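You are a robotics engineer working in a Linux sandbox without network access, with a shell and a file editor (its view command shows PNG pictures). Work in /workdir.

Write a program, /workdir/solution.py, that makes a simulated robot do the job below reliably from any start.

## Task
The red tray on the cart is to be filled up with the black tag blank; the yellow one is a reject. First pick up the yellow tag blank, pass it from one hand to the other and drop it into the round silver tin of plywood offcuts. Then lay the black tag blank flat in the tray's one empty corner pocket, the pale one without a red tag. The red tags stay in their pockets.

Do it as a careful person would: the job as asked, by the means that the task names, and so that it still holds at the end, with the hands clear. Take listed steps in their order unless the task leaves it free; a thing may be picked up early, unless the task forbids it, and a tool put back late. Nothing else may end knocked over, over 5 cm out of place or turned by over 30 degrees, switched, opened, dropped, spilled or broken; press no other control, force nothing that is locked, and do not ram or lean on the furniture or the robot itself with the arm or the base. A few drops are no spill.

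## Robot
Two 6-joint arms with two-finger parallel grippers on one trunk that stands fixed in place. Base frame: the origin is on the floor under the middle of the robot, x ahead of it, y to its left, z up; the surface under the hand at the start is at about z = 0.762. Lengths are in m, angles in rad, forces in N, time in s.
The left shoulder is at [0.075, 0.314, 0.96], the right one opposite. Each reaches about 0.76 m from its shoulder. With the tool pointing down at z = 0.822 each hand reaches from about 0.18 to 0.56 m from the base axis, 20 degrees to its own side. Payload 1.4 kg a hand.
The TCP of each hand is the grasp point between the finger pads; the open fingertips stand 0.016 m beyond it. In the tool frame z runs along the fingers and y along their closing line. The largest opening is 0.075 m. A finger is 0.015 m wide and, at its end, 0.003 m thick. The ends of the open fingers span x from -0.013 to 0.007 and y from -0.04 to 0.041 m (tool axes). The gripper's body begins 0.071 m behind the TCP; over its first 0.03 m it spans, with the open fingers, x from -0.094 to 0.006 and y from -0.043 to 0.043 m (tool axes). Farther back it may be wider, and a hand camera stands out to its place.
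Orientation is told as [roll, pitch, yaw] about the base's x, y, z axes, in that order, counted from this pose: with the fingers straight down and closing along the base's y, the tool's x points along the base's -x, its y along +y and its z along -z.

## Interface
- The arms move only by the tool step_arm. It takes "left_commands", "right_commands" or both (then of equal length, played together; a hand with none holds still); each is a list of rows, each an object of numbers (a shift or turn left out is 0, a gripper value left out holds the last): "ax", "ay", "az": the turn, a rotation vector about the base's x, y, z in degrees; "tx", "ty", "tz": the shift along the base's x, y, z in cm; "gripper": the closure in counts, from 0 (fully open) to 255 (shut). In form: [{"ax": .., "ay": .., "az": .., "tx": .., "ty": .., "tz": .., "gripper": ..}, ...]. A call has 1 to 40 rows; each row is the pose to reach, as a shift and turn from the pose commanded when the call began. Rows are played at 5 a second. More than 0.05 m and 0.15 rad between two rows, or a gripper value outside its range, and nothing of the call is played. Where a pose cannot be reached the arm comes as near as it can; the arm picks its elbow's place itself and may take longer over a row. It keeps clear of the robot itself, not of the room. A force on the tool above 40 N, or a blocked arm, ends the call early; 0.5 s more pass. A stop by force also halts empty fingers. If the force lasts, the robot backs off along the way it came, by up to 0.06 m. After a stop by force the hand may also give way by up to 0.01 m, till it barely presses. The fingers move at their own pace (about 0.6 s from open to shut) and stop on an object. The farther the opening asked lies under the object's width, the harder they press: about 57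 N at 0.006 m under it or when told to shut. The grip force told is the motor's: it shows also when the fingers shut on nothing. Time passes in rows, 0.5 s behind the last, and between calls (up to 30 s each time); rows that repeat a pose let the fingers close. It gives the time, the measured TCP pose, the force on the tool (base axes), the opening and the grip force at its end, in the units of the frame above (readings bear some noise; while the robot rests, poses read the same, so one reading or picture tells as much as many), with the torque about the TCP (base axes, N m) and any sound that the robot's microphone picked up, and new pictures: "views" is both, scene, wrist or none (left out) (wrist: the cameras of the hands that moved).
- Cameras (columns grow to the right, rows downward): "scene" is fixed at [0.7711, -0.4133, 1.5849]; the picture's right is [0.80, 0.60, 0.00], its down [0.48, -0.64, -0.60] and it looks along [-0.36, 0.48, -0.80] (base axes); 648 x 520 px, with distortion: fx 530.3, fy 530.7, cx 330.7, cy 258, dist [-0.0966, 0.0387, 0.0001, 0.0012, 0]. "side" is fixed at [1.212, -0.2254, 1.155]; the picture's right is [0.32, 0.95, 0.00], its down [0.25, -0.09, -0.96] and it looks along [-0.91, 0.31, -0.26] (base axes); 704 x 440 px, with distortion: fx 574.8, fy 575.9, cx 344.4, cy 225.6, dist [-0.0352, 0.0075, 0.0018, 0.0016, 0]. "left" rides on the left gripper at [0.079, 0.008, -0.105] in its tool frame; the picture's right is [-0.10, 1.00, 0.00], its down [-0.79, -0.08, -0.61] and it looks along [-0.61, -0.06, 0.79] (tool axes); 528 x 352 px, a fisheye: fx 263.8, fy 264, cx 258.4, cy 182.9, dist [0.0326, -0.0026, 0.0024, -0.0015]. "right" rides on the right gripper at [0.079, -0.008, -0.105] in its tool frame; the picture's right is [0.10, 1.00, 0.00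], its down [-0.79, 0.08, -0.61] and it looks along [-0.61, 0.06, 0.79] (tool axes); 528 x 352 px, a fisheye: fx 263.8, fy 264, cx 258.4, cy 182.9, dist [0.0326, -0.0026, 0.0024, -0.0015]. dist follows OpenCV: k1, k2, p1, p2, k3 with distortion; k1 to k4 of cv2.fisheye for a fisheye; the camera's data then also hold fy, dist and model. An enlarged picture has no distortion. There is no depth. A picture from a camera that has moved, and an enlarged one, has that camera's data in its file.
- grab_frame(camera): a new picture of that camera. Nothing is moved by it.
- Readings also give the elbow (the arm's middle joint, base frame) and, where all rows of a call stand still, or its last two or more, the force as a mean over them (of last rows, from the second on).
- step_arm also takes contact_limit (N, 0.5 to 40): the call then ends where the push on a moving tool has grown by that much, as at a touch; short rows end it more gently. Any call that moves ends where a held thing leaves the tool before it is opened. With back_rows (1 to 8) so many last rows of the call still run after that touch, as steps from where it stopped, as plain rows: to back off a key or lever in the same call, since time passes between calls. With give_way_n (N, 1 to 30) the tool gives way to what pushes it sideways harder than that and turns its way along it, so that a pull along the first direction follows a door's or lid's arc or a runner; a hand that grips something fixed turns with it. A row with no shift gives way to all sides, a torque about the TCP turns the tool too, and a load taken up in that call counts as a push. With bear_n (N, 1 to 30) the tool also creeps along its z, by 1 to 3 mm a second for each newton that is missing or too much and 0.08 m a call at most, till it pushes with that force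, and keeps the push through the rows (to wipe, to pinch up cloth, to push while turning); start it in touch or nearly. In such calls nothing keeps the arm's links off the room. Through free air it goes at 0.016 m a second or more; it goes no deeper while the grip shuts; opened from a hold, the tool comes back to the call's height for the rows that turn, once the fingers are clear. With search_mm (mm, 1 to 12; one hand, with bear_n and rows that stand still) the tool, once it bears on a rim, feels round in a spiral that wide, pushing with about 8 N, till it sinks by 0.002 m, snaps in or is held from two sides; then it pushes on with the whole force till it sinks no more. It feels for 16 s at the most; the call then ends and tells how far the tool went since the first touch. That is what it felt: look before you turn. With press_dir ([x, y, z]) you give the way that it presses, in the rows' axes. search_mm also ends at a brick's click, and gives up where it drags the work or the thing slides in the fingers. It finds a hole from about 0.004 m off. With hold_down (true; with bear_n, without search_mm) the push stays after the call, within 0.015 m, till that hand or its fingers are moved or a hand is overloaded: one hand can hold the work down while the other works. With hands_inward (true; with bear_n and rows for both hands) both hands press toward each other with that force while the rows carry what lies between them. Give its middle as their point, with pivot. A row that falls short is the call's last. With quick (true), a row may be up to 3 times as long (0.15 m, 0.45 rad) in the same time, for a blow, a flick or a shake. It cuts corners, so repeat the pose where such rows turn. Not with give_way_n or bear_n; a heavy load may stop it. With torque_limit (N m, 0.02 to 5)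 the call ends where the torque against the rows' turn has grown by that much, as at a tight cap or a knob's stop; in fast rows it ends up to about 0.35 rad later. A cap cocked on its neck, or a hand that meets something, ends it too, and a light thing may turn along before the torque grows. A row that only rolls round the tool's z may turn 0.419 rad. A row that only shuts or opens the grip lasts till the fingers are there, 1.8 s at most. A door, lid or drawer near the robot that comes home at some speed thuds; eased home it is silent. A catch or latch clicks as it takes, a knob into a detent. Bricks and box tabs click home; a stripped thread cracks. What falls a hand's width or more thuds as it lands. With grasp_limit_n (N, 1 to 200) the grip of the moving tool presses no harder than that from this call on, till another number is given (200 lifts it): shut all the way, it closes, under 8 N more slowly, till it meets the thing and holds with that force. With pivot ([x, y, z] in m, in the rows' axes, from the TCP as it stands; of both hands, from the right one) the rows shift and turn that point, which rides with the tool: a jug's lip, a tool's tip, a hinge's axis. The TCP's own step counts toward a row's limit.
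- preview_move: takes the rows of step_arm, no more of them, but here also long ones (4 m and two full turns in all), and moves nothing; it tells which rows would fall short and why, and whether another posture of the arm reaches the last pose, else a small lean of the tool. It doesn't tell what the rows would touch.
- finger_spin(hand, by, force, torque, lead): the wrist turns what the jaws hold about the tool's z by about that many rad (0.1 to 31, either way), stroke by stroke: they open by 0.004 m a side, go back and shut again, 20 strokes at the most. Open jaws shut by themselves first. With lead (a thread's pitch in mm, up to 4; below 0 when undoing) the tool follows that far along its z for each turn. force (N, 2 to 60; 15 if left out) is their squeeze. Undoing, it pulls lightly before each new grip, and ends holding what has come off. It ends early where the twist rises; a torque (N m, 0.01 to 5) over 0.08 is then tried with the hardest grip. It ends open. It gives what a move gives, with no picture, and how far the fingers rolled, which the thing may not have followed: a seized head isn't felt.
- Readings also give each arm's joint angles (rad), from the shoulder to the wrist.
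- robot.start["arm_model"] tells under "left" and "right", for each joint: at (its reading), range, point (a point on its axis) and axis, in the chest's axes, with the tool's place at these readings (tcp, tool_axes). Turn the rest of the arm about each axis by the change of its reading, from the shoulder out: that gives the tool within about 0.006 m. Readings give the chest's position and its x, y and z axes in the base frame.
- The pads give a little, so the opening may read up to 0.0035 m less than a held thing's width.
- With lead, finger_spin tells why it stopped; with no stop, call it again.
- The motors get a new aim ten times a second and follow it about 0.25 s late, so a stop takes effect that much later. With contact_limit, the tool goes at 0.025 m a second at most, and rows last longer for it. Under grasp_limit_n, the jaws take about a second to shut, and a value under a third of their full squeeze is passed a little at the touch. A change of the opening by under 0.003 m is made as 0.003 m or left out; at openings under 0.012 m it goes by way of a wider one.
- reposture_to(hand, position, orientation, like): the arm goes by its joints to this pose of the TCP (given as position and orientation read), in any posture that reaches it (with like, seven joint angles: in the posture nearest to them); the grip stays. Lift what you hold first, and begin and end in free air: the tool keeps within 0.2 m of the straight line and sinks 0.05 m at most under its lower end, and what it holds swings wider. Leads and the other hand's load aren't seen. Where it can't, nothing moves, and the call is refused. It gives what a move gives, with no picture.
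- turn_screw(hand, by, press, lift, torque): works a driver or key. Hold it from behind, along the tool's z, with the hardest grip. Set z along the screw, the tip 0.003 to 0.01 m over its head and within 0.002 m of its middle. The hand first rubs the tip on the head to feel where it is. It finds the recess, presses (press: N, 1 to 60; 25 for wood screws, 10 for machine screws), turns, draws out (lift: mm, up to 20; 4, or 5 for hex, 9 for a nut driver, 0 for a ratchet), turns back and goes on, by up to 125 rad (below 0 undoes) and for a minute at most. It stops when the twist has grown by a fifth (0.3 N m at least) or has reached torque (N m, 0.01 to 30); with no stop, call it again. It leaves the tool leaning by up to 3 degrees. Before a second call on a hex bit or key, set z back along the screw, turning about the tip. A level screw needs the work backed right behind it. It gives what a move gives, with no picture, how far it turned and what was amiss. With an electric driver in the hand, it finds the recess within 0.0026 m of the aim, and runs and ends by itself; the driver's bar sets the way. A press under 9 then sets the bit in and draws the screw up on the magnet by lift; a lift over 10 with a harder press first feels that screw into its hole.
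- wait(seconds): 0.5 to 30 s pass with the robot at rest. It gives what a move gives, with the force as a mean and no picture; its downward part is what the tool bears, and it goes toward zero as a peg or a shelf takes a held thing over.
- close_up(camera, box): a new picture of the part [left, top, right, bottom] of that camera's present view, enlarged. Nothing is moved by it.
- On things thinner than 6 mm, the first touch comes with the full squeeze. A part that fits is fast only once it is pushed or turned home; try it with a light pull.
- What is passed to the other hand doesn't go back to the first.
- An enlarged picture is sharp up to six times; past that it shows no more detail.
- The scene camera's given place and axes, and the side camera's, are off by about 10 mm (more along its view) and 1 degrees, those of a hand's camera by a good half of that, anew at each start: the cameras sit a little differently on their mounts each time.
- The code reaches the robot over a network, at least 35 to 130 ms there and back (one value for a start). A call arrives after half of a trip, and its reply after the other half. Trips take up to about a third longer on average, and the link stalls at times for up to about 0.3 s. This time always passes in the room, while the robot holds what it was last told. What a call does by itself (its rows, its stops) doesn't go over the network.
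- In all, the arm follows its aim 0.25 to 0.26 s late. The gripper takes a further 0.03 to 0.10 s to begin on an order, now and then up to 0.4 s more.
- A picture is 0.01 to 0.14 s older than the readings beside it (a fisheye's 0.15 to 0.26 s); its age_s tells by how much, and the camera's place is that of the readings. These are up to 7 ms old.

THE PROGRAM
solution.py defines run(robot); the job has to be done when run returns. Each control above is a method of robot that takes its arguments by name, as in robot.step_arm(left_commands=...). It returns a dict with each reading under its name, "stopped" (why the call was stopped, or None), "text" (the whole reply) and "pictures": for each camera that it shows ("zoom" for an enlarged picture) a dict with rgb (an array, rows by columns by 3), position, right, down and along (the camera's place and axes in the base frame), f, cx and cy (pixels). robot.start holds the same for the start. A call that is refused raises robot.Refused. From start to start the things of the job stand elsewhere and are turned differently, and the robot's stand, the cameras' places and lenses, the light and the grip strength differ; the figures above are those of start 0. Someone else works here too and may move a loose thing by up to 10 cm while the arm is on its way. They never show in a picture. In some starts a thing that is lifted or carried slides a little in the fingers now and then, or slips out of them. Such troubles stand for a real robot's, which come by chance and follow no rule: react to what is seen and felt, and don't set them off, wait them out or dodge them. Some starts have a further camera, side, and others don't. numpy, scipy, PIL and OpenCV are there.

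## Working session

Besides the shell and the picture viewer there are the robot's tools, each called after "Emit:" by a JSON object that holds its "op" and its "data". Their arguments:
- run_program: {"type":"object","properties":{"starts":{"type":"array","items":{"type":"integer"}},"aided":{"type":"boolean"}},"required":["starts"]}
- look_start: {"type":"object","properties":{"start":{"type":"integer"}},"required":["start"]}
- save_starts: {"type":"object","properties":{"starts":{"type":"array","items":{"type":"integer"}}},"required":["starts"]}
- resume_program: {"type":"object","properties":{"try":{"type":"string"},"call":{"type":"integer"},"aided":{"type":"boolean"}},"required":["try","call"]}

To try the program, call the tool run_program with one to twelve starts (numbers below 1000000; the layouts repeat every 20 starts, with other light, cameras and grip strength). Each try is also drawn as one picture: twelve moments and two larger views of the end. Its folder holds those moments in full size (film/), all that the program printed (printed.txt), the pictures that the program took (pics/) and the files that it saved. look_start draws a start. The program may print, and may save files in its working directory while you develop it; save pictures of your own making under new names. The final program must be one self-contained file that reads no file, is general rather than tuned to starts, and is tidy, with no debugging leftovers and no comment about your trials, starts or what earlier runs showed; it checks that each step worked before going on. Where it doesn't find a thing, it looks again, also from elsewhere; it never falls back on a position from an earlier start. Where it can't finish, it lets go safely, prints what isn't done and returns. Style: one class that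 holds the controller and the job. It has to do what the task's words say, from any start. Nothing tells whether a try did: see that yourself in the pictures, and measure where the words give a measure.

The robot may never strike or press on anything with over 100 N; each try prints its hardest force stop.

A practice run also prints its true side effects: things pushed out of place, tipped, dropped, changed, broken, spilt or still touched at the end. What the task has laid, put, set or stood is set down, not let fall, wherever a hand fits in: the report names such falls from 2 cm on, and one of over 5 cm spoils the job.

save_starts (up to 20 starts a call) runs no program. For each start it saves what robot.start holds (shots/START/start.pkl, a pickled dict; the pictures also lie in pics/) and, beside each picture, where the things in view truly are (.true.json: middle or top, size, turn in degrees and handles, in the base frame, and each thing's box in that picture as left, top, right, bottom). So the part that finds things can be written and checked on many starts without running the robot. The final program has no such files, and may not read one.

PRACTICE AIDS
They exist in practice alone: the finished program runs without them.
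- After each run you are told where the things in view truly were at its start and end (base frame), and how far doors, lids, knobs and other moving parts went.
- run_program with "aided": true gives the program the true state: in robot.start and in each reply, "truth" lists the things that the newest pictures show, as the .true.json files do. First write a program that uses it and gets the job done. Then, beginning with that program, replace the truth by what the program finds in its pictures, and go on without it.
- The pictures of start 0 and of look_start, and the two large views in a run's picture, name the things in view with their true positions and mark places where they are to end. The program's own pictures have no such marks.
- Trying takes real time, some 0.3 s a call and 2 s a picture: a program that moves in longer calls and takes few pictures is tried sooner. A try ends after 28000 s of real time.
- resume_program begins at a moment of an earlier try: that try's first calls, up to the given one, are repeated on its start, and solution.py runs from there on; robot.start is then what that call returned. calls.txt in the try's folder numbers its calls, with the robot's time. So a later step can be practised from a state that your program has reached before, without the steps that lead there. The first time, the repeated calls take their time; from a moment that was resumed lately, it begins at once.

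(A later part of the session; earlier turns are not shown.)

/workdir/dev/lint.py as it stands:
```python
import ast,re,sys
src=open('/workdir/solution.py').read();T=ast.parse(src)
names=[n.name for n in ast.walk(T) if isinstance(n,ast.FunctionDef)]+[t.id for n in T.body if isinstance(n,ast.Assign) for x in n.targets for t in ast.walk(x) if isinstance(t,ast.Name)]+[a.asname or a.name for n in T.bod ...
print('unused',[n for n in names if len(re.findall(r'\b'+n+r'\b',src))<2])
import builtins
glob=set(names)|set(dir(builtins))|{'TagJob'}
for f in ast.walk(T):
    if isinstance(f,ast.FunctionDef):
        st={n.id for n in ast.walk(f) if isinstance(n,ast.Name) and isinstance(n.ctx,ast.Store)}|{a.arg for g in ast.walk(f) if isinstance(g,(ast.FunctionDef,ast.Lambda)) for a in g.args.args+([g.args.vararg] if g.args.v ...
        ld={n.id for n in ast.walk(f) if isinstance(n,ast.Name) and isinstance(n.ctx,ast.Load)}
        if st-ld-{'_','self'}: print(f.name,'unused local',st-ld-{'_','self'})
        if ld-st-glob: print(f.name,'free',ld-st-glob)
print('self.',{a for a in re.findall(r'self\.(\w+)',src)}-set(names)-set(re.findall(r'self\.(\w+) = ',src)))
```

```bash
cd /workdir && ls && wc -l solution.py && md5sum solution.py && python3 lint.py; ls runs | tail -15
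```

```text
__pycache__
dev
pics
runs
shots
sol_v1_dev.py
solution.py
start0
1234 solution.py
fd77881ea5ee71dd74fcc9f420a3194e  solution.py
024_start207
024_start208
024_start210
024_start213
024_start217
025_start300
025_start301
025_start302
025_start303
025_start304
025_start305
025_start306
025_start307
025_start308
025_start309
python3.13: can't open file '/workdir/lint.py': [Errno 2] No such file or directory
```

Emit:
{"op": "run_program", "data": {"starts": [310,311,312,313,314,315,316,317,318,319]}}

```text
start 310: the program ran to its end; ended at 164 s after 153 calls; force stops 0; side effects: none; picture: runs/026_start310/film.png
truly, at the start (base frame, m): yellow tag blank middle [0.416, 0.2, 0.764], turned 104.0 degrees; offcut tin middle [0.475, -0.454, 0.797], turned 12.0 degrees; black tag blank middle [0.45, -0.112, 0.771], turned -90.0 degrees; red tray corner pocket top [0.426, -0.236, 0.766], turned -90.0 degrees; plywood offcut middle [0.444, -0.44, 0.769], turned -114.0 degrees; red tag blank middle [0.481, -0.236, 0.768], turned -90.0 degrees; red tag blank middle [0.426, -0.153, 0.768], turned -90.0 degrees; plywood offcut middle [0.479, -0.42, 0.769], turned 174.0 degrees; plywood offcut middle [0.452, -0.479, 0.769], turned -42.0 degrees; red tag blank middle [0.481, -0.153, 0.768], turned -90.0 degrees; plywood offcut middle [0.492, -0.484, 0.769], turned 30.0 degrees; red tag blank middle [0.558, -0.236, 0.768], turned -90.0 degrees; red tag blank middle [0.426, -0.071, 0.768], turned -90.0 degrees; red tray middle [0.52, -0.112, 0.765], turned -90.0 degrees; red tag blank middle [0.481, -0.071, 0.768], turned -90.0 degrees; red tag blank middle [0.558, -0.153, 0.768], turned -90.0 degrees
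truly, at the end (base frame, m): yellow tag blank middle [0.488, -0.454, 0.774], turned 163.0 degrees; offcut tin middle [0.475, -0.454, 0.797], turned 12.0 degrees; black tag blank middle [0.427, -0.235, 0.768], turned -90.0 degrees; red tray corner pocket top [0.426, -0.236, 0.766], turned -90.0 degrees; plywood offcut middle [0.444, -0.44, 0.769], turned -114.0 degrees; plywood offcut middle [0.452, -0.479, 0.769], turned -42.0 degrees; plywood offcut middle [0.479, -0.42, 0.769], turned 174.0 degrees
Done: the yellow tag blank is in the tin, and the black one lies in the tray's corner pocket.

start 311: the program ran to its end; ended at 175 s after 137 calls; force stops 0; side effects: none; picture: runs/026_start311/film.png
truly, at the start (base frame, m): yellow tag blank middle [0.343, 0.222, 0.764], turned -17.0 degrees; offcut tin middle [0.429, -0.378, 0.797], turned 149.0 degrees; black tag blank middle [0.45, -0.06, 0.771], turned -90.0 degrees; red tray corner pocket top [0.426, -0.184, 0.766], turned -90.0 degrees; plywood offcut middle [0.4, -0.361, 0.769], turned -121.0 degrees; plywood offcut middle [0.436, -0.345, 0.769], turned 168.0 degrees; plywood offcut middle [0.403, -0.401, 0.769], turned -48.0 degrees; plywood offcut middle [0.463, -0.375, 0.769], turned 96.0 degrees; plywood offcut middle [0.442, -0.409, 0.769], turned 24.0 degrees; red tag blank middle [0.481, -0.184, 0.768], turned -90.0 degrees; red tag blank middle [0.426, -0.101, 0.768], turned -90.0 degrees; red tag blank middle [0.481, -0.101, 0.768], turned -90.0 degrees; red tag blank middle [0.427, 0.064, 0.768], turned -90.0 degrees; red tag blank middle [0.558, -0.184, 0.768], turned -90.0 degrees; red tag blank middle [0.426, -0.019, 0.768], turned -90.0 degrees; red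 tag blank middle [0.482, 0.064, 0.768], turned -90.0 degrees
truly, at the end (base frame, m): yellow tag blank middle [0.439, -0.376, 0.774], turned -11.0 degrees; offcut tin middle [0.429, -0.378, 0.797], turned 149.0 degrees; black tag blank middle [0.428, -0.184, 0.768], turned -90.0 degrees; red tray corner pocket top [0.427, -0.184, 0.766], turned -90.0 degrees; plywood offcut middle [0.404, -0.401, 0.769], turned -48.0 degrees; plywood offcut middle [0.4, -0.361, 0.769], turned -121.0 degrees; plywood offcut middle [0.447, -0.418, 0.769], turned 20.0 degrees
Done: the yellow tag blank is in the tin, and the black one lies in the tray's corner pocket.

start 312: the program ran to its end; ended at 188 s after 185 calls; force stops 0; side effects: none; picture: runs/026_start312/film.png
truly, at the start (base frame, m): yellow tag blank middle [0.459, 0.36, 0.764], turned 27.0 degrees; offcut tin middle [0.396, -0.435, 0.797], turned 19.0 degrees; black tag blank middle [0.45, -0.029, 0.771], turned -90.0 degrees; red tray corner pocket top [0.426, -0.153, 0.766], turned -90.0 degrees; red tag blank middle [0.426, -0.07, 0.768], turned -90.0 degrees; red tag blank middle [0.481, -0.153, 0.768], turned -90.0 degrees; red tag blank middle [0.481, -0.07, 0.768], turned -90.0 degrees; red tag blank middle [0.427, 0.012, 0.768], turned -90.0 degrees; red tag blank middle [0.427, 0.095, 0.768], turned -90.0 degrees; red tag blank middle [0.482, 0.012, 0.768], turned -90.0 degrees; red tray middle [0.52, -0.029, 0.765], turned -90.0 degrees; red tag blank middle [0.558, -0.153, 0.768], turned -90.0 degrees; red tag blank middle [0.482, 0.095, 0.768], turned -90.0 degrees; red tag blank middle [0.558, -0.07, 0.768], turned -90.0 degrees; plywood offcut middle [0.363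, -0.425, 0.769], turned -107.0 degrees; plywood offcut middle [0.428, -0.424, 0.769], turned 109.0 degrees
truly, at the end (base frame, m): yellow tag blank middle [0.407, -0.432, 0.774], turned -21.0 degrees; offcut tin middle [0.396, -0.435, 0.797], turned 19.0 degrees; black tag blank middle [0.426, -0.153, 0.768], turned -90.0 degrees; red tray corner pocket top [0.427, -0.153, 0.766], turned -90.0 degrees; plywood offcut middle [0.363, -0.425, 0.769], turned -107.0 degrees; plywood offcut middle [0.377, -0.463, 0.769], turned -35.0 degrees; plywood offcut middle [0.395, -0.401, 0.769], turned -179.0 degrees; plywood offcut middle [0.417, -0.462, 0.769], turned 37.0 degrees
Done: the yellow tag blank is in the tin, and the black one lies in the tray's corner pocket.

start 313: the program ran to its end; ended at 182 s after 162 calls; force stops 0; side effects: none; picture: runs/026_start313/film.png
truly, at the start (base frame, m): yellow tag blank middle [0.502, 0.6, 0.764], turned 15.0 degrees; offcut tin middle [0.404, -0.079, 0.797], turned -2.0 degrees; black tag blank middle [0.45, 0.249, 0.771], turned -90.0 degrees; red tray corner pocket top [0.426, 0.125, 0.766], turned -90.0 degrees; plywood offcut middle [0.413, -0.112, 0.769], turned 16.0 degrees; plywood offcut middle [0.377, -0.058, 0.769], turned -128.0 degrees; plywood offcut middle [0.416, -0.047, 0.769], turned 160.0 degrees; red tag blank middle [0.427, 0.373, 0.768], turned -90.0 degrees; stop box plug middle [0.284, -0.035, 0.592], turned -90.0 degrees; red tag blank middle [0.481, 0.373, 0.768], turned -90.0 degrees; red tag blank middle [0.426, 0.29, 0.768], turned -90.0 degrees
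truly, at the end (base frame, m): yellow tag blank middle [0.414, -0.071, 0.774], turned 31.0 degrees; offcut tin middle [0.404, -0.079, 0.797], turned -2.0 degrees; black tag blank middle [0.426, 0.124, 0.768], turned -90.0 degrees; red tray corner pocket top [0.427, 0.125, 0.766], turned -90.0 degrees; red tag blank middle [0.427, 0.373, 0.768], turned -90.0 degrees; red tag blank middle [0.482, 0.373, 0.768], turned -90.0 degrees; red tag blank middle [0.427, 0.29, 0.768], turned -90.0 degrees; red tag blank middle [0.482, 0.29, 0.768], turned -90.0 degrees
Done: the yellow tag blank is in the tin, and the black one lies in the tray's corner pocket.

start 314: the program ran to its end; ended at 152 s after 133 calls; force stops 0; side effects: none; picture: runs/026_start314/film.png
truly, at the start (base frame, m): yellow tag blank middle [0.333, 0.329, 0.764], turned -70.0 degrees; offcut tin middle [0.494, -0.133, 0.797], turned -157.0 degrees; black tag blank middle [0.45, 0.168, 0.771], turned -90.0 degrees; red tray corner pocket top [0.427, 0.044, 0.766], turned -90.0 degrees; plywood offcut middle [0.472, -0.107, 0.769], turned -139.0 degrees; plywood offcut middle [0.463, -0.146, 0.769], turned -67.0 degrees; red tag blank middle [0.482, 0.044, 0.768], turned -90.0 degrees; plywood offcut middle [0.512, -0.104, 0.769], turned 149.0 degrees; plywood offcut middle [0.497, -0.167, 0.769], turned 5.0 degrees; red tag blank middle [0.427, 0.127, 0.768], turned -90.0 degrees; plywood offcut middle [0.527, -0.141, 0.769], turned 77.0 degrees; red tag blank middle [0.482, 0.127, 0.768], turned -90.0 degrees; red tag blank middle [0.427, 0.292, 0.768], turned -90.0 degrees; red tag blank middle [0.559, 0.044, 0.768], turned -90.0 degrees; red tag blank middle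 [0.427, 0.209, 0.768], turned -90.0 degrees; red tag blank middle [0.482, 0.292, 0.768], turned -90.0 degrees
truly, at the end (base frame, m): yellow tag blank middle [0.504, -0.126, 0.774], turned 26.0 degrees; offcut tin middle [0.494, -0.133, 0.797], turned -157.0 degrees; black tag blank middle [0.426, 0.044, 0.768], turned -90.0 degrees; red tray corner pocket top [0.426, 0.044, 0.766], turned -90.0 degrees; red tag blank middle [0.427, 0.292, 0.768], turned -90.0 degrees; red tag blank middle [0.482, 0.292, 0.768], turned -90.0 degrees
Done: the yellow tag blank is in the tin, and the black one lies in the tray's corner pocket.

start 315: the program ran to its end; ended at 171 s after 147 calls; force stops 0; side effects: none; picture: runs/026_start315/film.png
truly, at the start (base frame, m): yellow tag blank middle [0.461, 0.387, 0.764], turned -118.0 degrees; offcut tin middle [0.481, -0.221, 0.797], turned -148.0 degrees; black tag blank middle [0.409, 0.1, 0.771], turned -90.0 degrees; red tray corner pocket top [0.385, -0.024, 0.766], turned -90.0 degrees; red tag blank middle [0.386, 0.059, 0.768], turned -90.0 degrees; red tag blank middle [0.44, -0.024, 0.768], turned -90.0 degrees; red tag blank middle [0.441, 0.059, 0.768], turned -90.0 degrees; plywood offcut middle [0.452, -0.239, 0.769], turned -58.0 degrees; red tag blank middle [0.386, 0.141, 0.768], turned -90.0 degrees; red tag blank middle [0.517, -0.024, 0.768], turned -90.0 degrees; red tag blank middle [0.441, 0.141, 0.768], turned -90.0 degrees; red tray middle [0.479, 0.1, 0.765], turned -90.0 degrees; plywood offcut middle [0.489, -0.254, 0.769], turned 14.0 degrees; red tag blank middle [0.518, 0.059, 0.768], turned -90.0 degrees; red tag blank middle [0.386, 0.224, 0.768], turned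 -90.0 degrees; red tag blank middle [0.572, -0.024, 0.768], turned -90.0 degrees
truly, at the end (base frame, m): yellow tag blank middle [0.493, -0.216, 0.774], turned -167.0 degrees; offcut tin middle [0.481, -0.221, 0.797], turned -148.0 degrees; black tag blank middle [0.385, -0.024, 0.768], turned -90.0 degrees; red tray corner pocket top [0.385, -0.024, 0.766], turned -90.0 degrees; red tag blank middle [0.386, 0.224, 0.768], turned -90.0 degrees
Done: the yellow tag blank is in the tin, and the black one lies in the tray's corner pocket.

start 316: the program ran to its end; ended at 167 s after 152 calls; force stops 0; side effects: none; picture: runs/026_start316/film.png
truly, at the start (base frame, m): yellow tag blank middle [0.478, 0.25, 0.764], turned 47.0 degrees; offcut tin middle [0.561, -0.309, 0.797], turned 155.0 degrees; black tag blank middle [0.45, -0.045, 0.771], turned -90.0 degrees; red tray corner pocket top [0.426, -0.169, 0.766], turned -90.0 degrees; red tag blank middle [0.426, -0.086, 0.768], turned -90.0 degrees; red tag blank middle [0.481, -0.169, 0.768], turned -90.0 degrees; red tag blank middle [0.426, -0.004, 0.768], turned -90.0 degrees; red tag blank middle [0.481, -0.086, 0.768], turned -90.0 degrees; red tag blank middle [0.481, -0.004, 0.768], turned -90.0 degrees; red tray middle [0.52, -0.045, 0.765], turned -90.0 degrees; red tag blank middle [0.427, 0.079, 0.768], turned -90.0 degrees; red tag blank middle [0.558, -0.169, 0.768], turned -90.0 degrees; red tag blank middle [0.558, -0.086, 0.768], turned -90.0 degrees; plywood offcut middle [0.53, -0.295, 0.769], turned -115.0 degrees; red tag blank middle [0.482, 0.079, 0.768], turned -90.0 degrees; plywood offcut middle [0.565, -0.275, 0.769], turned 173.0 degrees
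truly, at the end (base frame, m): yellow tag blank middle [0.573, -0.305, 0.774], turned 1.0 degrees; offcut tin middle [0.561, -0.309, 0.797], turned 155.0 degrees; black tag blank middle [0.426, -0.169, 0.768], turned -90.0 degrees; red tray corner pocket top [0.427, -0.169, 0.766], turned -90.0 degrees
Done: the yellow tag blank is in the tin, and the black one lies in the tray's corner pocket.

start 317: the program ran to its end; ended at 178 s after 174 calls; force stops 0; side effects: none; picture: runs/026_start317/film.png
truly, at the start (base frame, m): yellow tag blank middle [0.528, 0.517, 0.764], turned -115.0 degrees; offcut tin middle [0.427, -0.136, 0.797], turned 159.0 degrees; black tag blank middle [0.5, 0.284, 0.771], turned -90.0 degrees; red tray corner pocket top [0.476, 0.16, 0.766], turned -90.0 degrees; plywood offcut middle [0.406, -0.163, 0.769], turned -39.0 degrees; plywood offcut middle [0.395, -0.124, 0.769], turned -111.0 degrees; plywood offcut middle [0.46, -0.127, 0.769], turned 105.0 degrees; plywood offcut middle [0.429, -0.102, 0.769], turned 177.0 degrees; red tag blank middle [0.477, 0.408, 0.768], turned -90.0 degrees; stop box plug middle [0.334, -0.035, 0.592], turned -90.0 degrees; red tag blank middle [0.476, 0.325, 0.768], turned -90.0 degrees; red tag blank middle [0.531, 0.408, 0.768], turned -90.0 degrees
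truly, at the end (base frame, m): yellow tag blank middle [0.436, -0.127, 0.774], turned -156.0 degrees; offcut tin middle [0.427, -0.136, 0.797], turned 159.0 degrees; black tag blank middle [0.476, 0.16, 0.768], turned -90.0 degrees; red tray corner pocket top [0.476, 0.16, 0.766], turned -90.0 degrees; red tag blank middle [0.476, 0.408, 0.768], turned -90.0 degrees; red tag blank middle [0.476, 0.325, 0.768], turned -90.0 degrees; red tag blank middle [0.531, 0.408, 0.768], turned -90.0 degrees
Done: the yellow tag blank is in the tin, and the black one lies in the tray's corner pocket.

start 318: the program ran to its end; ended at 153 s after 144 calls; force stops 0; side effects: none; picture: runs/026_start318/film.png
truly, at the start (base frame, m): yellow tag blank middle [0.363, 0.437, 0.764], turned 176.0 degrees; offcut tin middle [0.459, -0.121, 0.797], turned 20.0 degrees; black tag blank middle [0.4, 0.215, 0.771], turned -90.0 degrees; red tray corner pocket top [0.376, 0.091, 0.766], turned -90.0 degrees; plywood offcut middle [0.44, -0.149, 0.769], turned -34.0 degrees; plywood offcut middle [0.48, -0.148, 0.769], turned 38.0 degrees; plywood offcut middle [0.426, -0.112, 0.769], turned -106.0 degrees; plywood offcut middle [0.491, -0.109, 0.769], turned 110.0 degrees; plywood offcut middle [0.458, -0.087, 0.769], turned -178.0 degrees; red tag blank middle [0.376, 0.256, 0.768], turned -90.0 degrees; red tag blank middle [0.377, 0.339, 0.768], turned -90.0 degrees; red tag blank middle [0.377, 0.174, 0.768], turned -90.0 degrees; red tag blank middle [0.432, 0.256, 0.768], turned -90.0 degrees; red tag blank middle [0.431, 0.339, 0.768], turned -90.0 degrees; red tag blank middle [0.431, 0.174, 0.768], turned -90.0 degrees; red tray middle [0.47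, 0.215, 0.765], turned -90.0 degrees
truly, at the end (base frame, m): yellow tag blank middle [0.465, -0.116, 0.774], turned -154.0 degrees; offcut tin middle [0.459, -0.121, 0.797], turned 20.0 degrees; black tag blank middle [0.377, 0.091, 0.768], turned -90.0 degrees; red tray corner pocket top [0.377, 0.091, 0.766], turned -90.0 degrees; red tag blank middle [0.377, 0.339, 0.768], turned -90.0 degrees; red tag blank middle [0.432, 0.339, 0.768], turned -90.0 degrees; red tag blank middle [0.377, 0.256, 0.768], turned -90.0 degrees; red tag blank middle [0.431, 0.258, 0.768], turned -90.0 degrees; red tag blank middle [0.509, 0.339, 0.768], turned -90.0 degrees
Done: the yellow tag blank is in the tin, and the black one lies in the tray's corner pocket.

start 319: the program ran to its end; ended at 395 s after 263 calls; force stops 0; side effects: none; picture: runs/026_start319/film.png
truly, at the start (base frame, m): yellow tag blank middle [0.55, 0.246, 0.764], turned 139.0 degrees; offcut tin middle [0.484, -0.294, 0.797], turned 86.0 degrees; black tag blank middle [0.55, -0.015, 0.771], turned -90.0 degrees; red tray corner pocket top [0.526, -0.139, 0.766], turned -90.0 degrees; plywood offcut middle [0.462, -0.32, 0.769], turned -40.0 degrees; red tag blank middle [0.526, -0.056, 0.768], turned -90.0 degrees; plywood offcut middle [0.502, -0.323, 0.769], turned 32.0 degrees; red tag blank middle [0.581, -0.139, 0.768], turned -90.0 degrees; red tag blank middle [0.527, 0.026, 0.768], turned -90.0 degrees; red tag blank middle [0.581, -0.056, 0.768], turned -90.0 degrees; red tag blank middle [0.582, 0.026, 0.768], turned -90.0 degrees; red tag blank middle [0.527, 0.109, 0.768], turned -90.0 degrees; red tray middle [0.62, -0.015, 0.765], turned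 -90.0 degrees; red tag blank middle [0.658, -0.139, 0.768], turned -90.0 degrees
truly, at the end (base frame, m): yellow tag blank middle [0.495, -0.289, 0.774], turned -178.0 degrees; offcut tin middle [0.484, -0.294, 0.797], turned 86.0 degrees; black tag blank middle [0.525, -0.139, 0.768], turned -90.0 degrees; red tray corner pocket top [0.527, -0.138, 0.766], turned -90.0 degrees; plywood offcut middle [0.462, -0.32, 0.769], turned -40.0 degrees; plywood offcut middle [0.502, -0.323, 0.769], turned 31.0 degrees
Done: the yellow tag blank is in the tin, and the black one lies in the tray's corner pocket.
```

View /workdir/runs/026_start319/film.png

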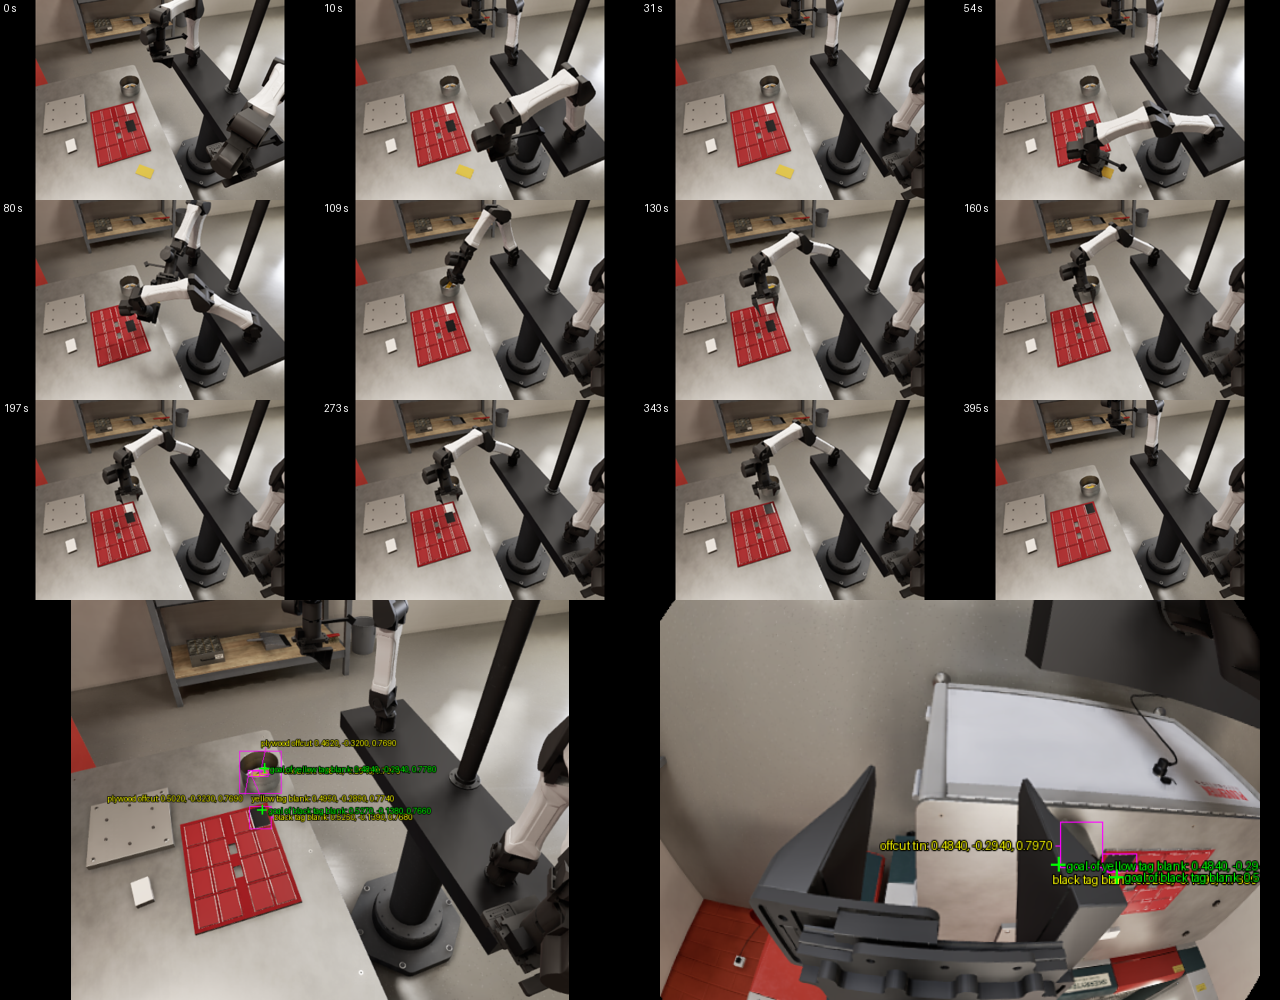

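View /workdir/runs/026_start312/film.png

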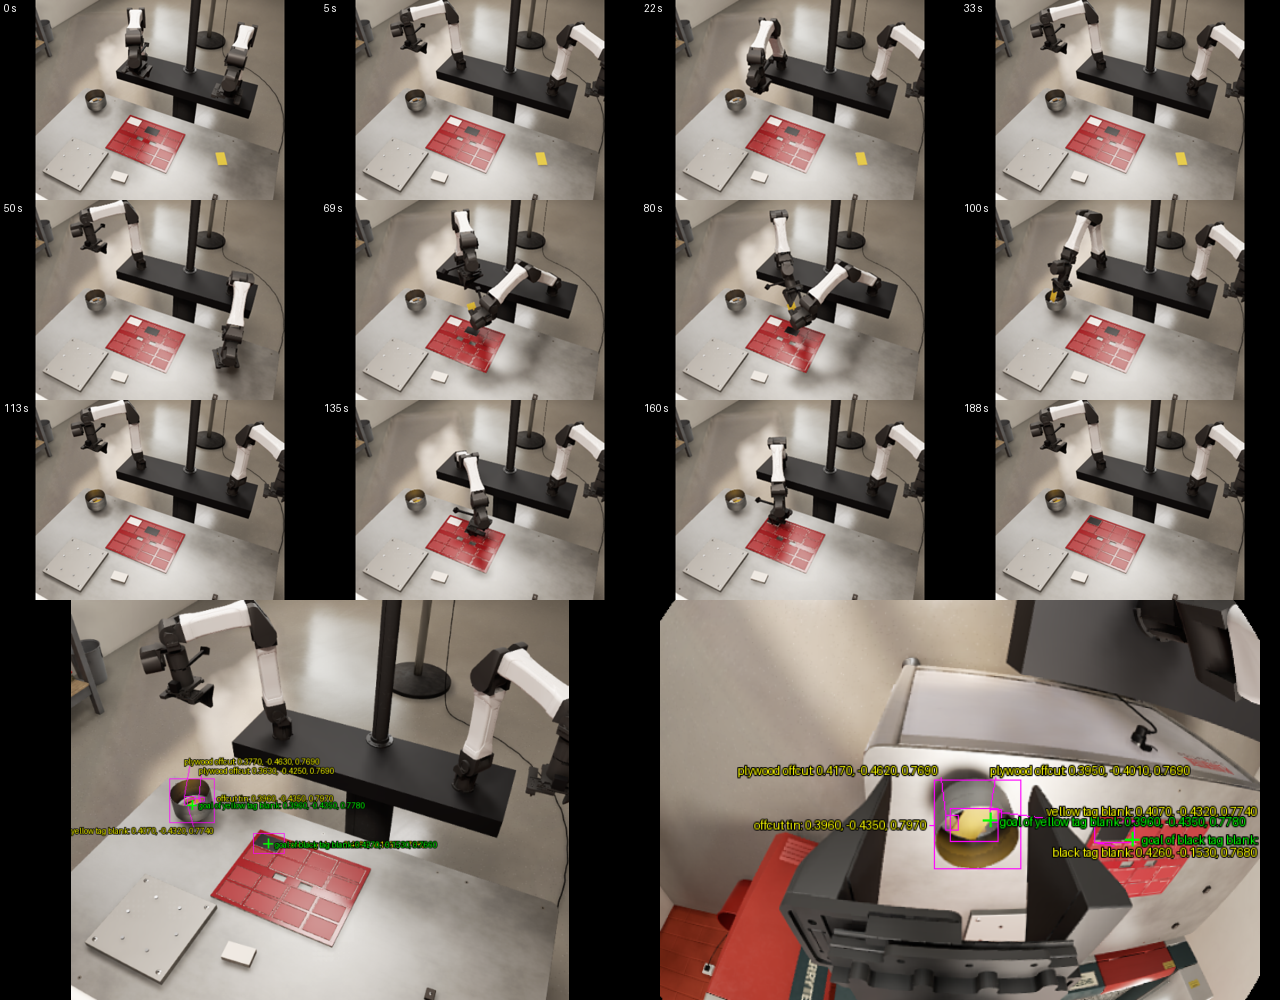

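```bash
cd /workdir; (cd dev && python3 lint.py); for d in runs/025_* runs/026_*; do echo "$d: $(cat $d/printed.txt | tr '\n' '|')"; done; md5sum solution.py; grep -nE "open\(|import |DBG|pickle|truth|start ?[0-9]" solution.py
```

```text
unused ['__init__']
score free {'seen', 'step', 'outside', 'inside'}
posed free {'start'}
run free {'why'}
misses free {'good', 'found', 'across', 'edges'}
ready free {'wanted', 'low', 'hand', 'self', 'held'}
self. set()
runs/025_start300: Done: the yellow tag blank is in the tin, and the black one lies in the tray's corner pocket.|
runs/025_start301: Done: the yellow tag blank is in the tin, and the black one lies in the tray's corner pocket.|
runs/025_start302: Done: the yellow tag blank is in the tin, and the black one lies in the tray's corner pocket.|
runs/025_start303: Done: the yellow tag blank is in the tin, and the black one lies in the tray's corner pocket.|
runs/025_start304: Done: the yellow tag blank is in the tin, and the black one lies in the tray's corner pocket.|
runs/025_start305: Done: the yellow tag blank is in the tin, and the black one lies in the tray's corner pocket.|
runs/025_start306: Done: the yellow tag blank is in the tin, and the black one lies in the tray's corner pocket.|
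runs/025_start307: Done: the yellow tag blank is in the tin, and the black one lies in the tray's corner pocket.|
runs/025_start308: Done: the yellow tag blank is in the tin, and the black one lies in the tray's corner pocket.|
runs/025_start309: Done: the yellow tag blank is in the tin, and the black one lies in the tray's corner pocket.|
runs/026_start310: Done: the yellow tag blank is in the tin, and the black one lies in the tray's corner pocket.|
runs/026_start311: Done: the yellow tag blank is in the tin, and the black one lies in the tray's corner pocket.|
runs/026_start312: Done: the yellow tag blank is in the tin, and the black one lies in the tray's corner pocket.|
runs/026_start313: Done: the yellow tag blank is in the tin, and the black one lies in the tray's corner pocket.|
runs/026_start314: Done: the yellow tag blank is in the tin, and the black one lies in the tray's corner pocket.|
runs/026_start315: Done: the yellow tag blank is in the tin, and the black one lies in the tray's corner pocket.|
runs/026_start316: Done: the yellow tag blank is in the tin, and the black one lies in the tray's corner pocket.|
runs/026_start317: Done: the yellow tag blank is in the tin, and the black one lies in the tray's corner pocket.|
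runs/026_start318: Done: the yellow tag blank is in the tin, and the black one lies in the tray's corner pocket.|
runs/026_start319: Done: the yellow tag blank is in the tin, and the black one lies in the tray's corner pocket.|
fd77881ea5ee71dd74fcc9f420a3194e  solution.py
7:import contextlib
8:import itertools
10:import cv2
11:import numpy as np
12:from scipy.ndimage import map_coordinates
13:from scipy.spatial.transform import Rotation
```

```bash
cd /workdir && ls runs/026_start319 runs/026_start319/film; ls runs/026_start319/pics | wc -l; cut -c1-170 runs/026_start319/calls.txt | sed -n 85,265p
```

```text
runs/026_start319:
calls.txt
film
film.png
pics
printed.txt
solution.py

runs/026_start319/film:
00_0s.png
01_10s.png
02_31s.png
03_54s.png
04_80s.png
05_109s.png
06_130s.png
07_160s.png
08_197s.png
09_273s.png
10_343s.png
11_395s.png
212
85 104.9 s step_arm
86 105.0 s close_up
87 106.5 s step_arm
88 106.5 s close_up
89 108.6 s step_arm
90 110.4 s step_arm
91 111.6 s step_arm
92 112.9 s step_arm
93 113.0 s close_up
94 119.3 s step_arm
95 119.4 s grab_frame
96 129.6 s step_arm
97 129.7 s close_up
98 132.8 s step_arm
99 133.6 s step_arm
100 134.4 s step_arm
101 135.2 s step_arm
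102 135.3 s close_up
103 136.3 s step_arm
104 136.4 s close_up
105 137.7 s step_arm
106 138.7 s step_arm
107 139.5 s step_arm
108 140.3 s step_arm
109 141.1 s step_arm
110 141.2 s close_up
111 142.3 s step_arm
112 142.4 s close_up
113 143.6 s step_arm
114 143.7 s close_up
115 144.6 s step_arm
116 144.7 s close_up
117 145.5 s step_arm
118 145.6 s close_up
119 146.5 s step_arm
120 146.6 s close_up
121 147.4 s step_arm
122 149.4 s step_arm
123 149.6 s close_up
124 150.9 s step_arm
125 151.9 s step_arm
126 152.9 s step_arm
127 153.0 s close_up
128 154.9 s step_arm
129 155.7 s step_arm
130 157.2 s step_arm
131 158.7 s step_arm
132 160.3 s step_arm
133 161.5 s step_arm
134 162.3 s step_arm
135 168.1 s step_arm
136 168.2 s grab_frame
137 177.1 s step_arm
138 177.2 s close_up
139 186.4 s step_arm
140 186.5 s close_up
141 196.6 s step_arm
142 196.7 s close_up
143 205.9 s step_arm
144 206.1 s close_up
145 215.6 s step_arm
146 215.7 s close_up
147 218.2 s step_arm
148 224.4 s step_arm
149 224.5 s grab_frame
150 234.3 s step_arm
151 234.4 s close_up
152 243.5 s step_arm
153 243.6 s close_up
154 252.9 s step_arm
155 253.0 s close_up
156 262.8 s step_arm
157 262.9 s close_up
158 272.7 s step_arm
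159 272.8 s close_up
160 274.9 s step_arm
161 281.1 s step_arm
162 284.1 s step_arm
163 284.2 s grab_frame
164 287.3 s step_arm
165 296.0 s step_arm
166 296.2 s grab_frame
167 299.2 s step_arm
168 308.4 s step_arm
169 308.7 s close_up
170 311.7 s step_arm
171 311.8 s close_up
172 314.6 s step_arm
173 315.5 s step_arm
174 315.6 s close_up
175 316.7 s step_arm
176 317.5 s step_arm
177 317.6 s close_up
178 318.8 s step_arm
179 319.6 s step_arm
180 320.4 s step_arm
181 321.3 s step_arm
182 321.4 s close_up
183 322.2 s step_arm
184 322.3 s close_up
185 323.2 s step_arm
186 323.3 s close_up
187 324.1 s step_arm
188 324.3 s close_up
189 325.1 s step_arm
190 327.1 s step_arm
191 327.2 s close_up
192 328.5 s step_arm
193 329.5 s step_arm
194 329.6 s close_up
195 330.1 s close_up
196 330.2 s close_up
197 331.9 s step_arm
198 332.6 s step_arm
199 332.8 s close_up
200 332.9 s close_up
201 334.4 s step_arm
202 334.5 s close_up
203 334.7 s close_up
204 337.2 s step_arm
205 338.6 s step_arm
206 340.4 s step_arm
207 341.6 s step_arm
208 342.7 s step_arm
209 348.6 s step_arm
210 348.7 s grab_frame
211 356.7 s step_arm
212 356.8 s close_up
213 359.6 s step_arm
214 360.4 s step_arm
215 361.2 s step_arm
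216 362.1 s step_arm
217 363.1 s step_arm
218 363.2 s close_up
219 363.3 s close_up
220 363.7 s close_up
221 365.2 s step_arm
222 366.0 s step_arm
223 366.8 s step_arm
224 367.7 s step_arm
225 368.5 s step_arm
226 368.6 s close_up
227 369.4 s step_arm
228 369.6 s close_up
229 370.4 s step_arm
230 370.5 s close_up
231 371.4 s step_arm
232 371.5 s close_up
233 372.4 s step_arm
234 372.5 s close_up
235 373.3 s step_arm
236 373.4 s close_up
237 373.6 s close_up
238 373.7 s close_up
239 375.0 s step_arm
240 375.1 s close_up
241 375.3 s close_up
242 376.6 s step_arm
243 376.7 s close_up
244 376.9 s close_up
245 378.2 s step_arm
246 378.3 s close_up
247 378.5 s close_up
248 379.7 s step_arm
249 379.8 s close_up
250 380.0 s close_up
251 381.2 s step_arm
252 381.3 s close_up
253 381.5 s close_up
254 382.8 s step_arm
255 382.9 s close_up
256 383.0 s close_up
257 384.2 s step_arm
258 385.4 s step_arm
259 386.8 s step_arm
260 386.9 s close_up
261 387.0 s close_up
262 388.9 s step_arm
263 394.9 s step_arm
```

```bash
cd /workdir && grep -n "def " solution.py | sed -n 1,200p
```

```text
40:def rot(vector):
49:def rotvec(matrix):
53:def frame(origin=(0, 0, 0), axes=None):
61:def lying(x, y, z, yaw=0.0):
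65:def inv(pose):
69:def apply(pose, points):
73:def unit(vector):
77:def gap(start, end):
82:def moved(pose, shift=(0, 0, 0), turn=(0, 0, 0)):
86:def midway(start, end):
90:def upright(pose):
95:def outline(length, width, centre=(0, 0), z=0.0):
100:def edge_points(polygons, step=0.003):
122:def camera_pose(picture):
127:def project(view, points):
145:def sample(image, pixels, outside=0.0):
149:def plan_view(view, plane, half, step):
159:def redness(rgb):
163:def yellowness(rgb):
167:def shades(rgb):
172:def is_yellow(rgb):
177:def is_red(rgb):
182:def surroundings(image):
186:def stencil(shapes, yaw, step):
196:def correlate(image, kernel):
200:def best_place(score, degrees, plane, grid):
211:def spot_tag(view, colour, plane, half):
228:    def score(yaw):
239:def spot_held(view, guess):
241:    def middle_and_length(mask):
263:def spot_tray(view):
273:def ring_support(view, plane, half, step):
288:def spot_tin(view, centre, half):
300:def white_gains(rgb):
310:def find_edges(view, image, pose, edges, reach, least, kind):
345:def fit_edges(view, image, pose, edges, reaches, slack, least=6.0, kind="fall"):
354:    def posed(twist):
362:        def misses(twist):
378:def fit_tag(view, colour, *guesses, fixed=False):
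393:def fit_tray(view, guess, span=0.007):
407:def fit_tin(view, *guesses):
422:def same_way(pose, like):
427:def finger_end(view, other, near):
446:def sight_line(view, pixel):
451:def hand_parts(opening):
463:def grasp_pose(tag, lean):
473:def pinch_pose(tag, side, away=0.0):
482:def seating(pocket, tag):
491:    def __init__(self, robot):
504:    def tool(self, hand):
508:    def joints(self, hand):
511:    def opening(self, hand):
514:    def read_chain(self, hand):
523:    def forward(self, hand, joints):
534:    def inverse(self, hand, pose, seed=None):
554:    def room(self, hand, *poses):
559:    def play(self, paths, grips=None, **options):
580:    def grip(self, hand, opening, rows=5):
583:    def straight(self, start, end, step=0.02):
588:    def swing(self, hand, pose):
600:    def travel(self, **poses):
603:    def nudge(self, hand, shift, turn=(0, 0, 0), step=0.02, **options):
607:    def reach(self, hand, pose, within=0.003, tries=4, step=0.02):
617:    def advance(self, hand, pose, thing, within=0.003, tries=4):
626:    def rise(self, hand, height=0.89):
635:    def hover(self, hand, pose, height):
644:    def park(self, *hands):
654:    def view(self, camera, picture):
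666:    def hide(view, points):
673:    def look(self, camera):
676:    def look_at(self, hand, points):
686:    def calibrate(self, hand):
714:    def outlooks(self, hands):
727:    def tray_sightings(self, hands):
733:    def tin_sightings(self, hands):
740:    def tag_sightings(self, colour, hands):
751:    def see_tag(self, hand, colour, guess):
755:    def seek_tag(self, hand, colour, guess):
762:    def see_tin(self, hand, guess):
771:    def see_tray(self, hand, guess, tag):
777:    def see_both(self, hand, tray, tag):
783:    def pocket(self, tray, like):
787:    def find_pocket(self):
800:    def prepare(self):
819:    def crowding(self, pose):
824:    def choose_grasp(self, hands, *places):
842:    def plan_grasp(self, hand, hands, tag, tray):
851:    def approach(self, colour, hands):
882:    def close_in(self, colour, tag, grasp, height):
901:    def touch_down(self, colour, tag, grasp, opening, above=0.0):
929:    def holds_edges(self, hand):
932:    def holds_faces(self, hand):
935:    def holds_tag(self, hand):
938:    def in_hand(self, hand, colour, held, trusted=True):
950:    def lift(self, colour, tag, grasp):
966:    def let_go(self, hand):
979:    def choose_meeting(self, giver, taker, held):
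996:    def pinch(self, taker, tag, side):
1015:    def hand_over(self, giver, taker, held):
1037:    def drop_pose(self, hand, held, tin):
1060:    def drop_in_tin(self, hand, held):
1079:    def yellow_in_tin(self, hand, held):
1092:    def yellow_astray(self):
1096:    def reject_yellow(self):
1118:    def carry_to_pocket(self, hand, tray, held):
1136:            def ready():
1156:    def needs_regrip(self, grasp, tray, tag):
1162:    def draw_in(self, grasp, tray, tag):
1177:    def seated(self, tray, tag):
1182:    def fill_tray(self):
1218:    def run(self):
1233:def run(robot):
```

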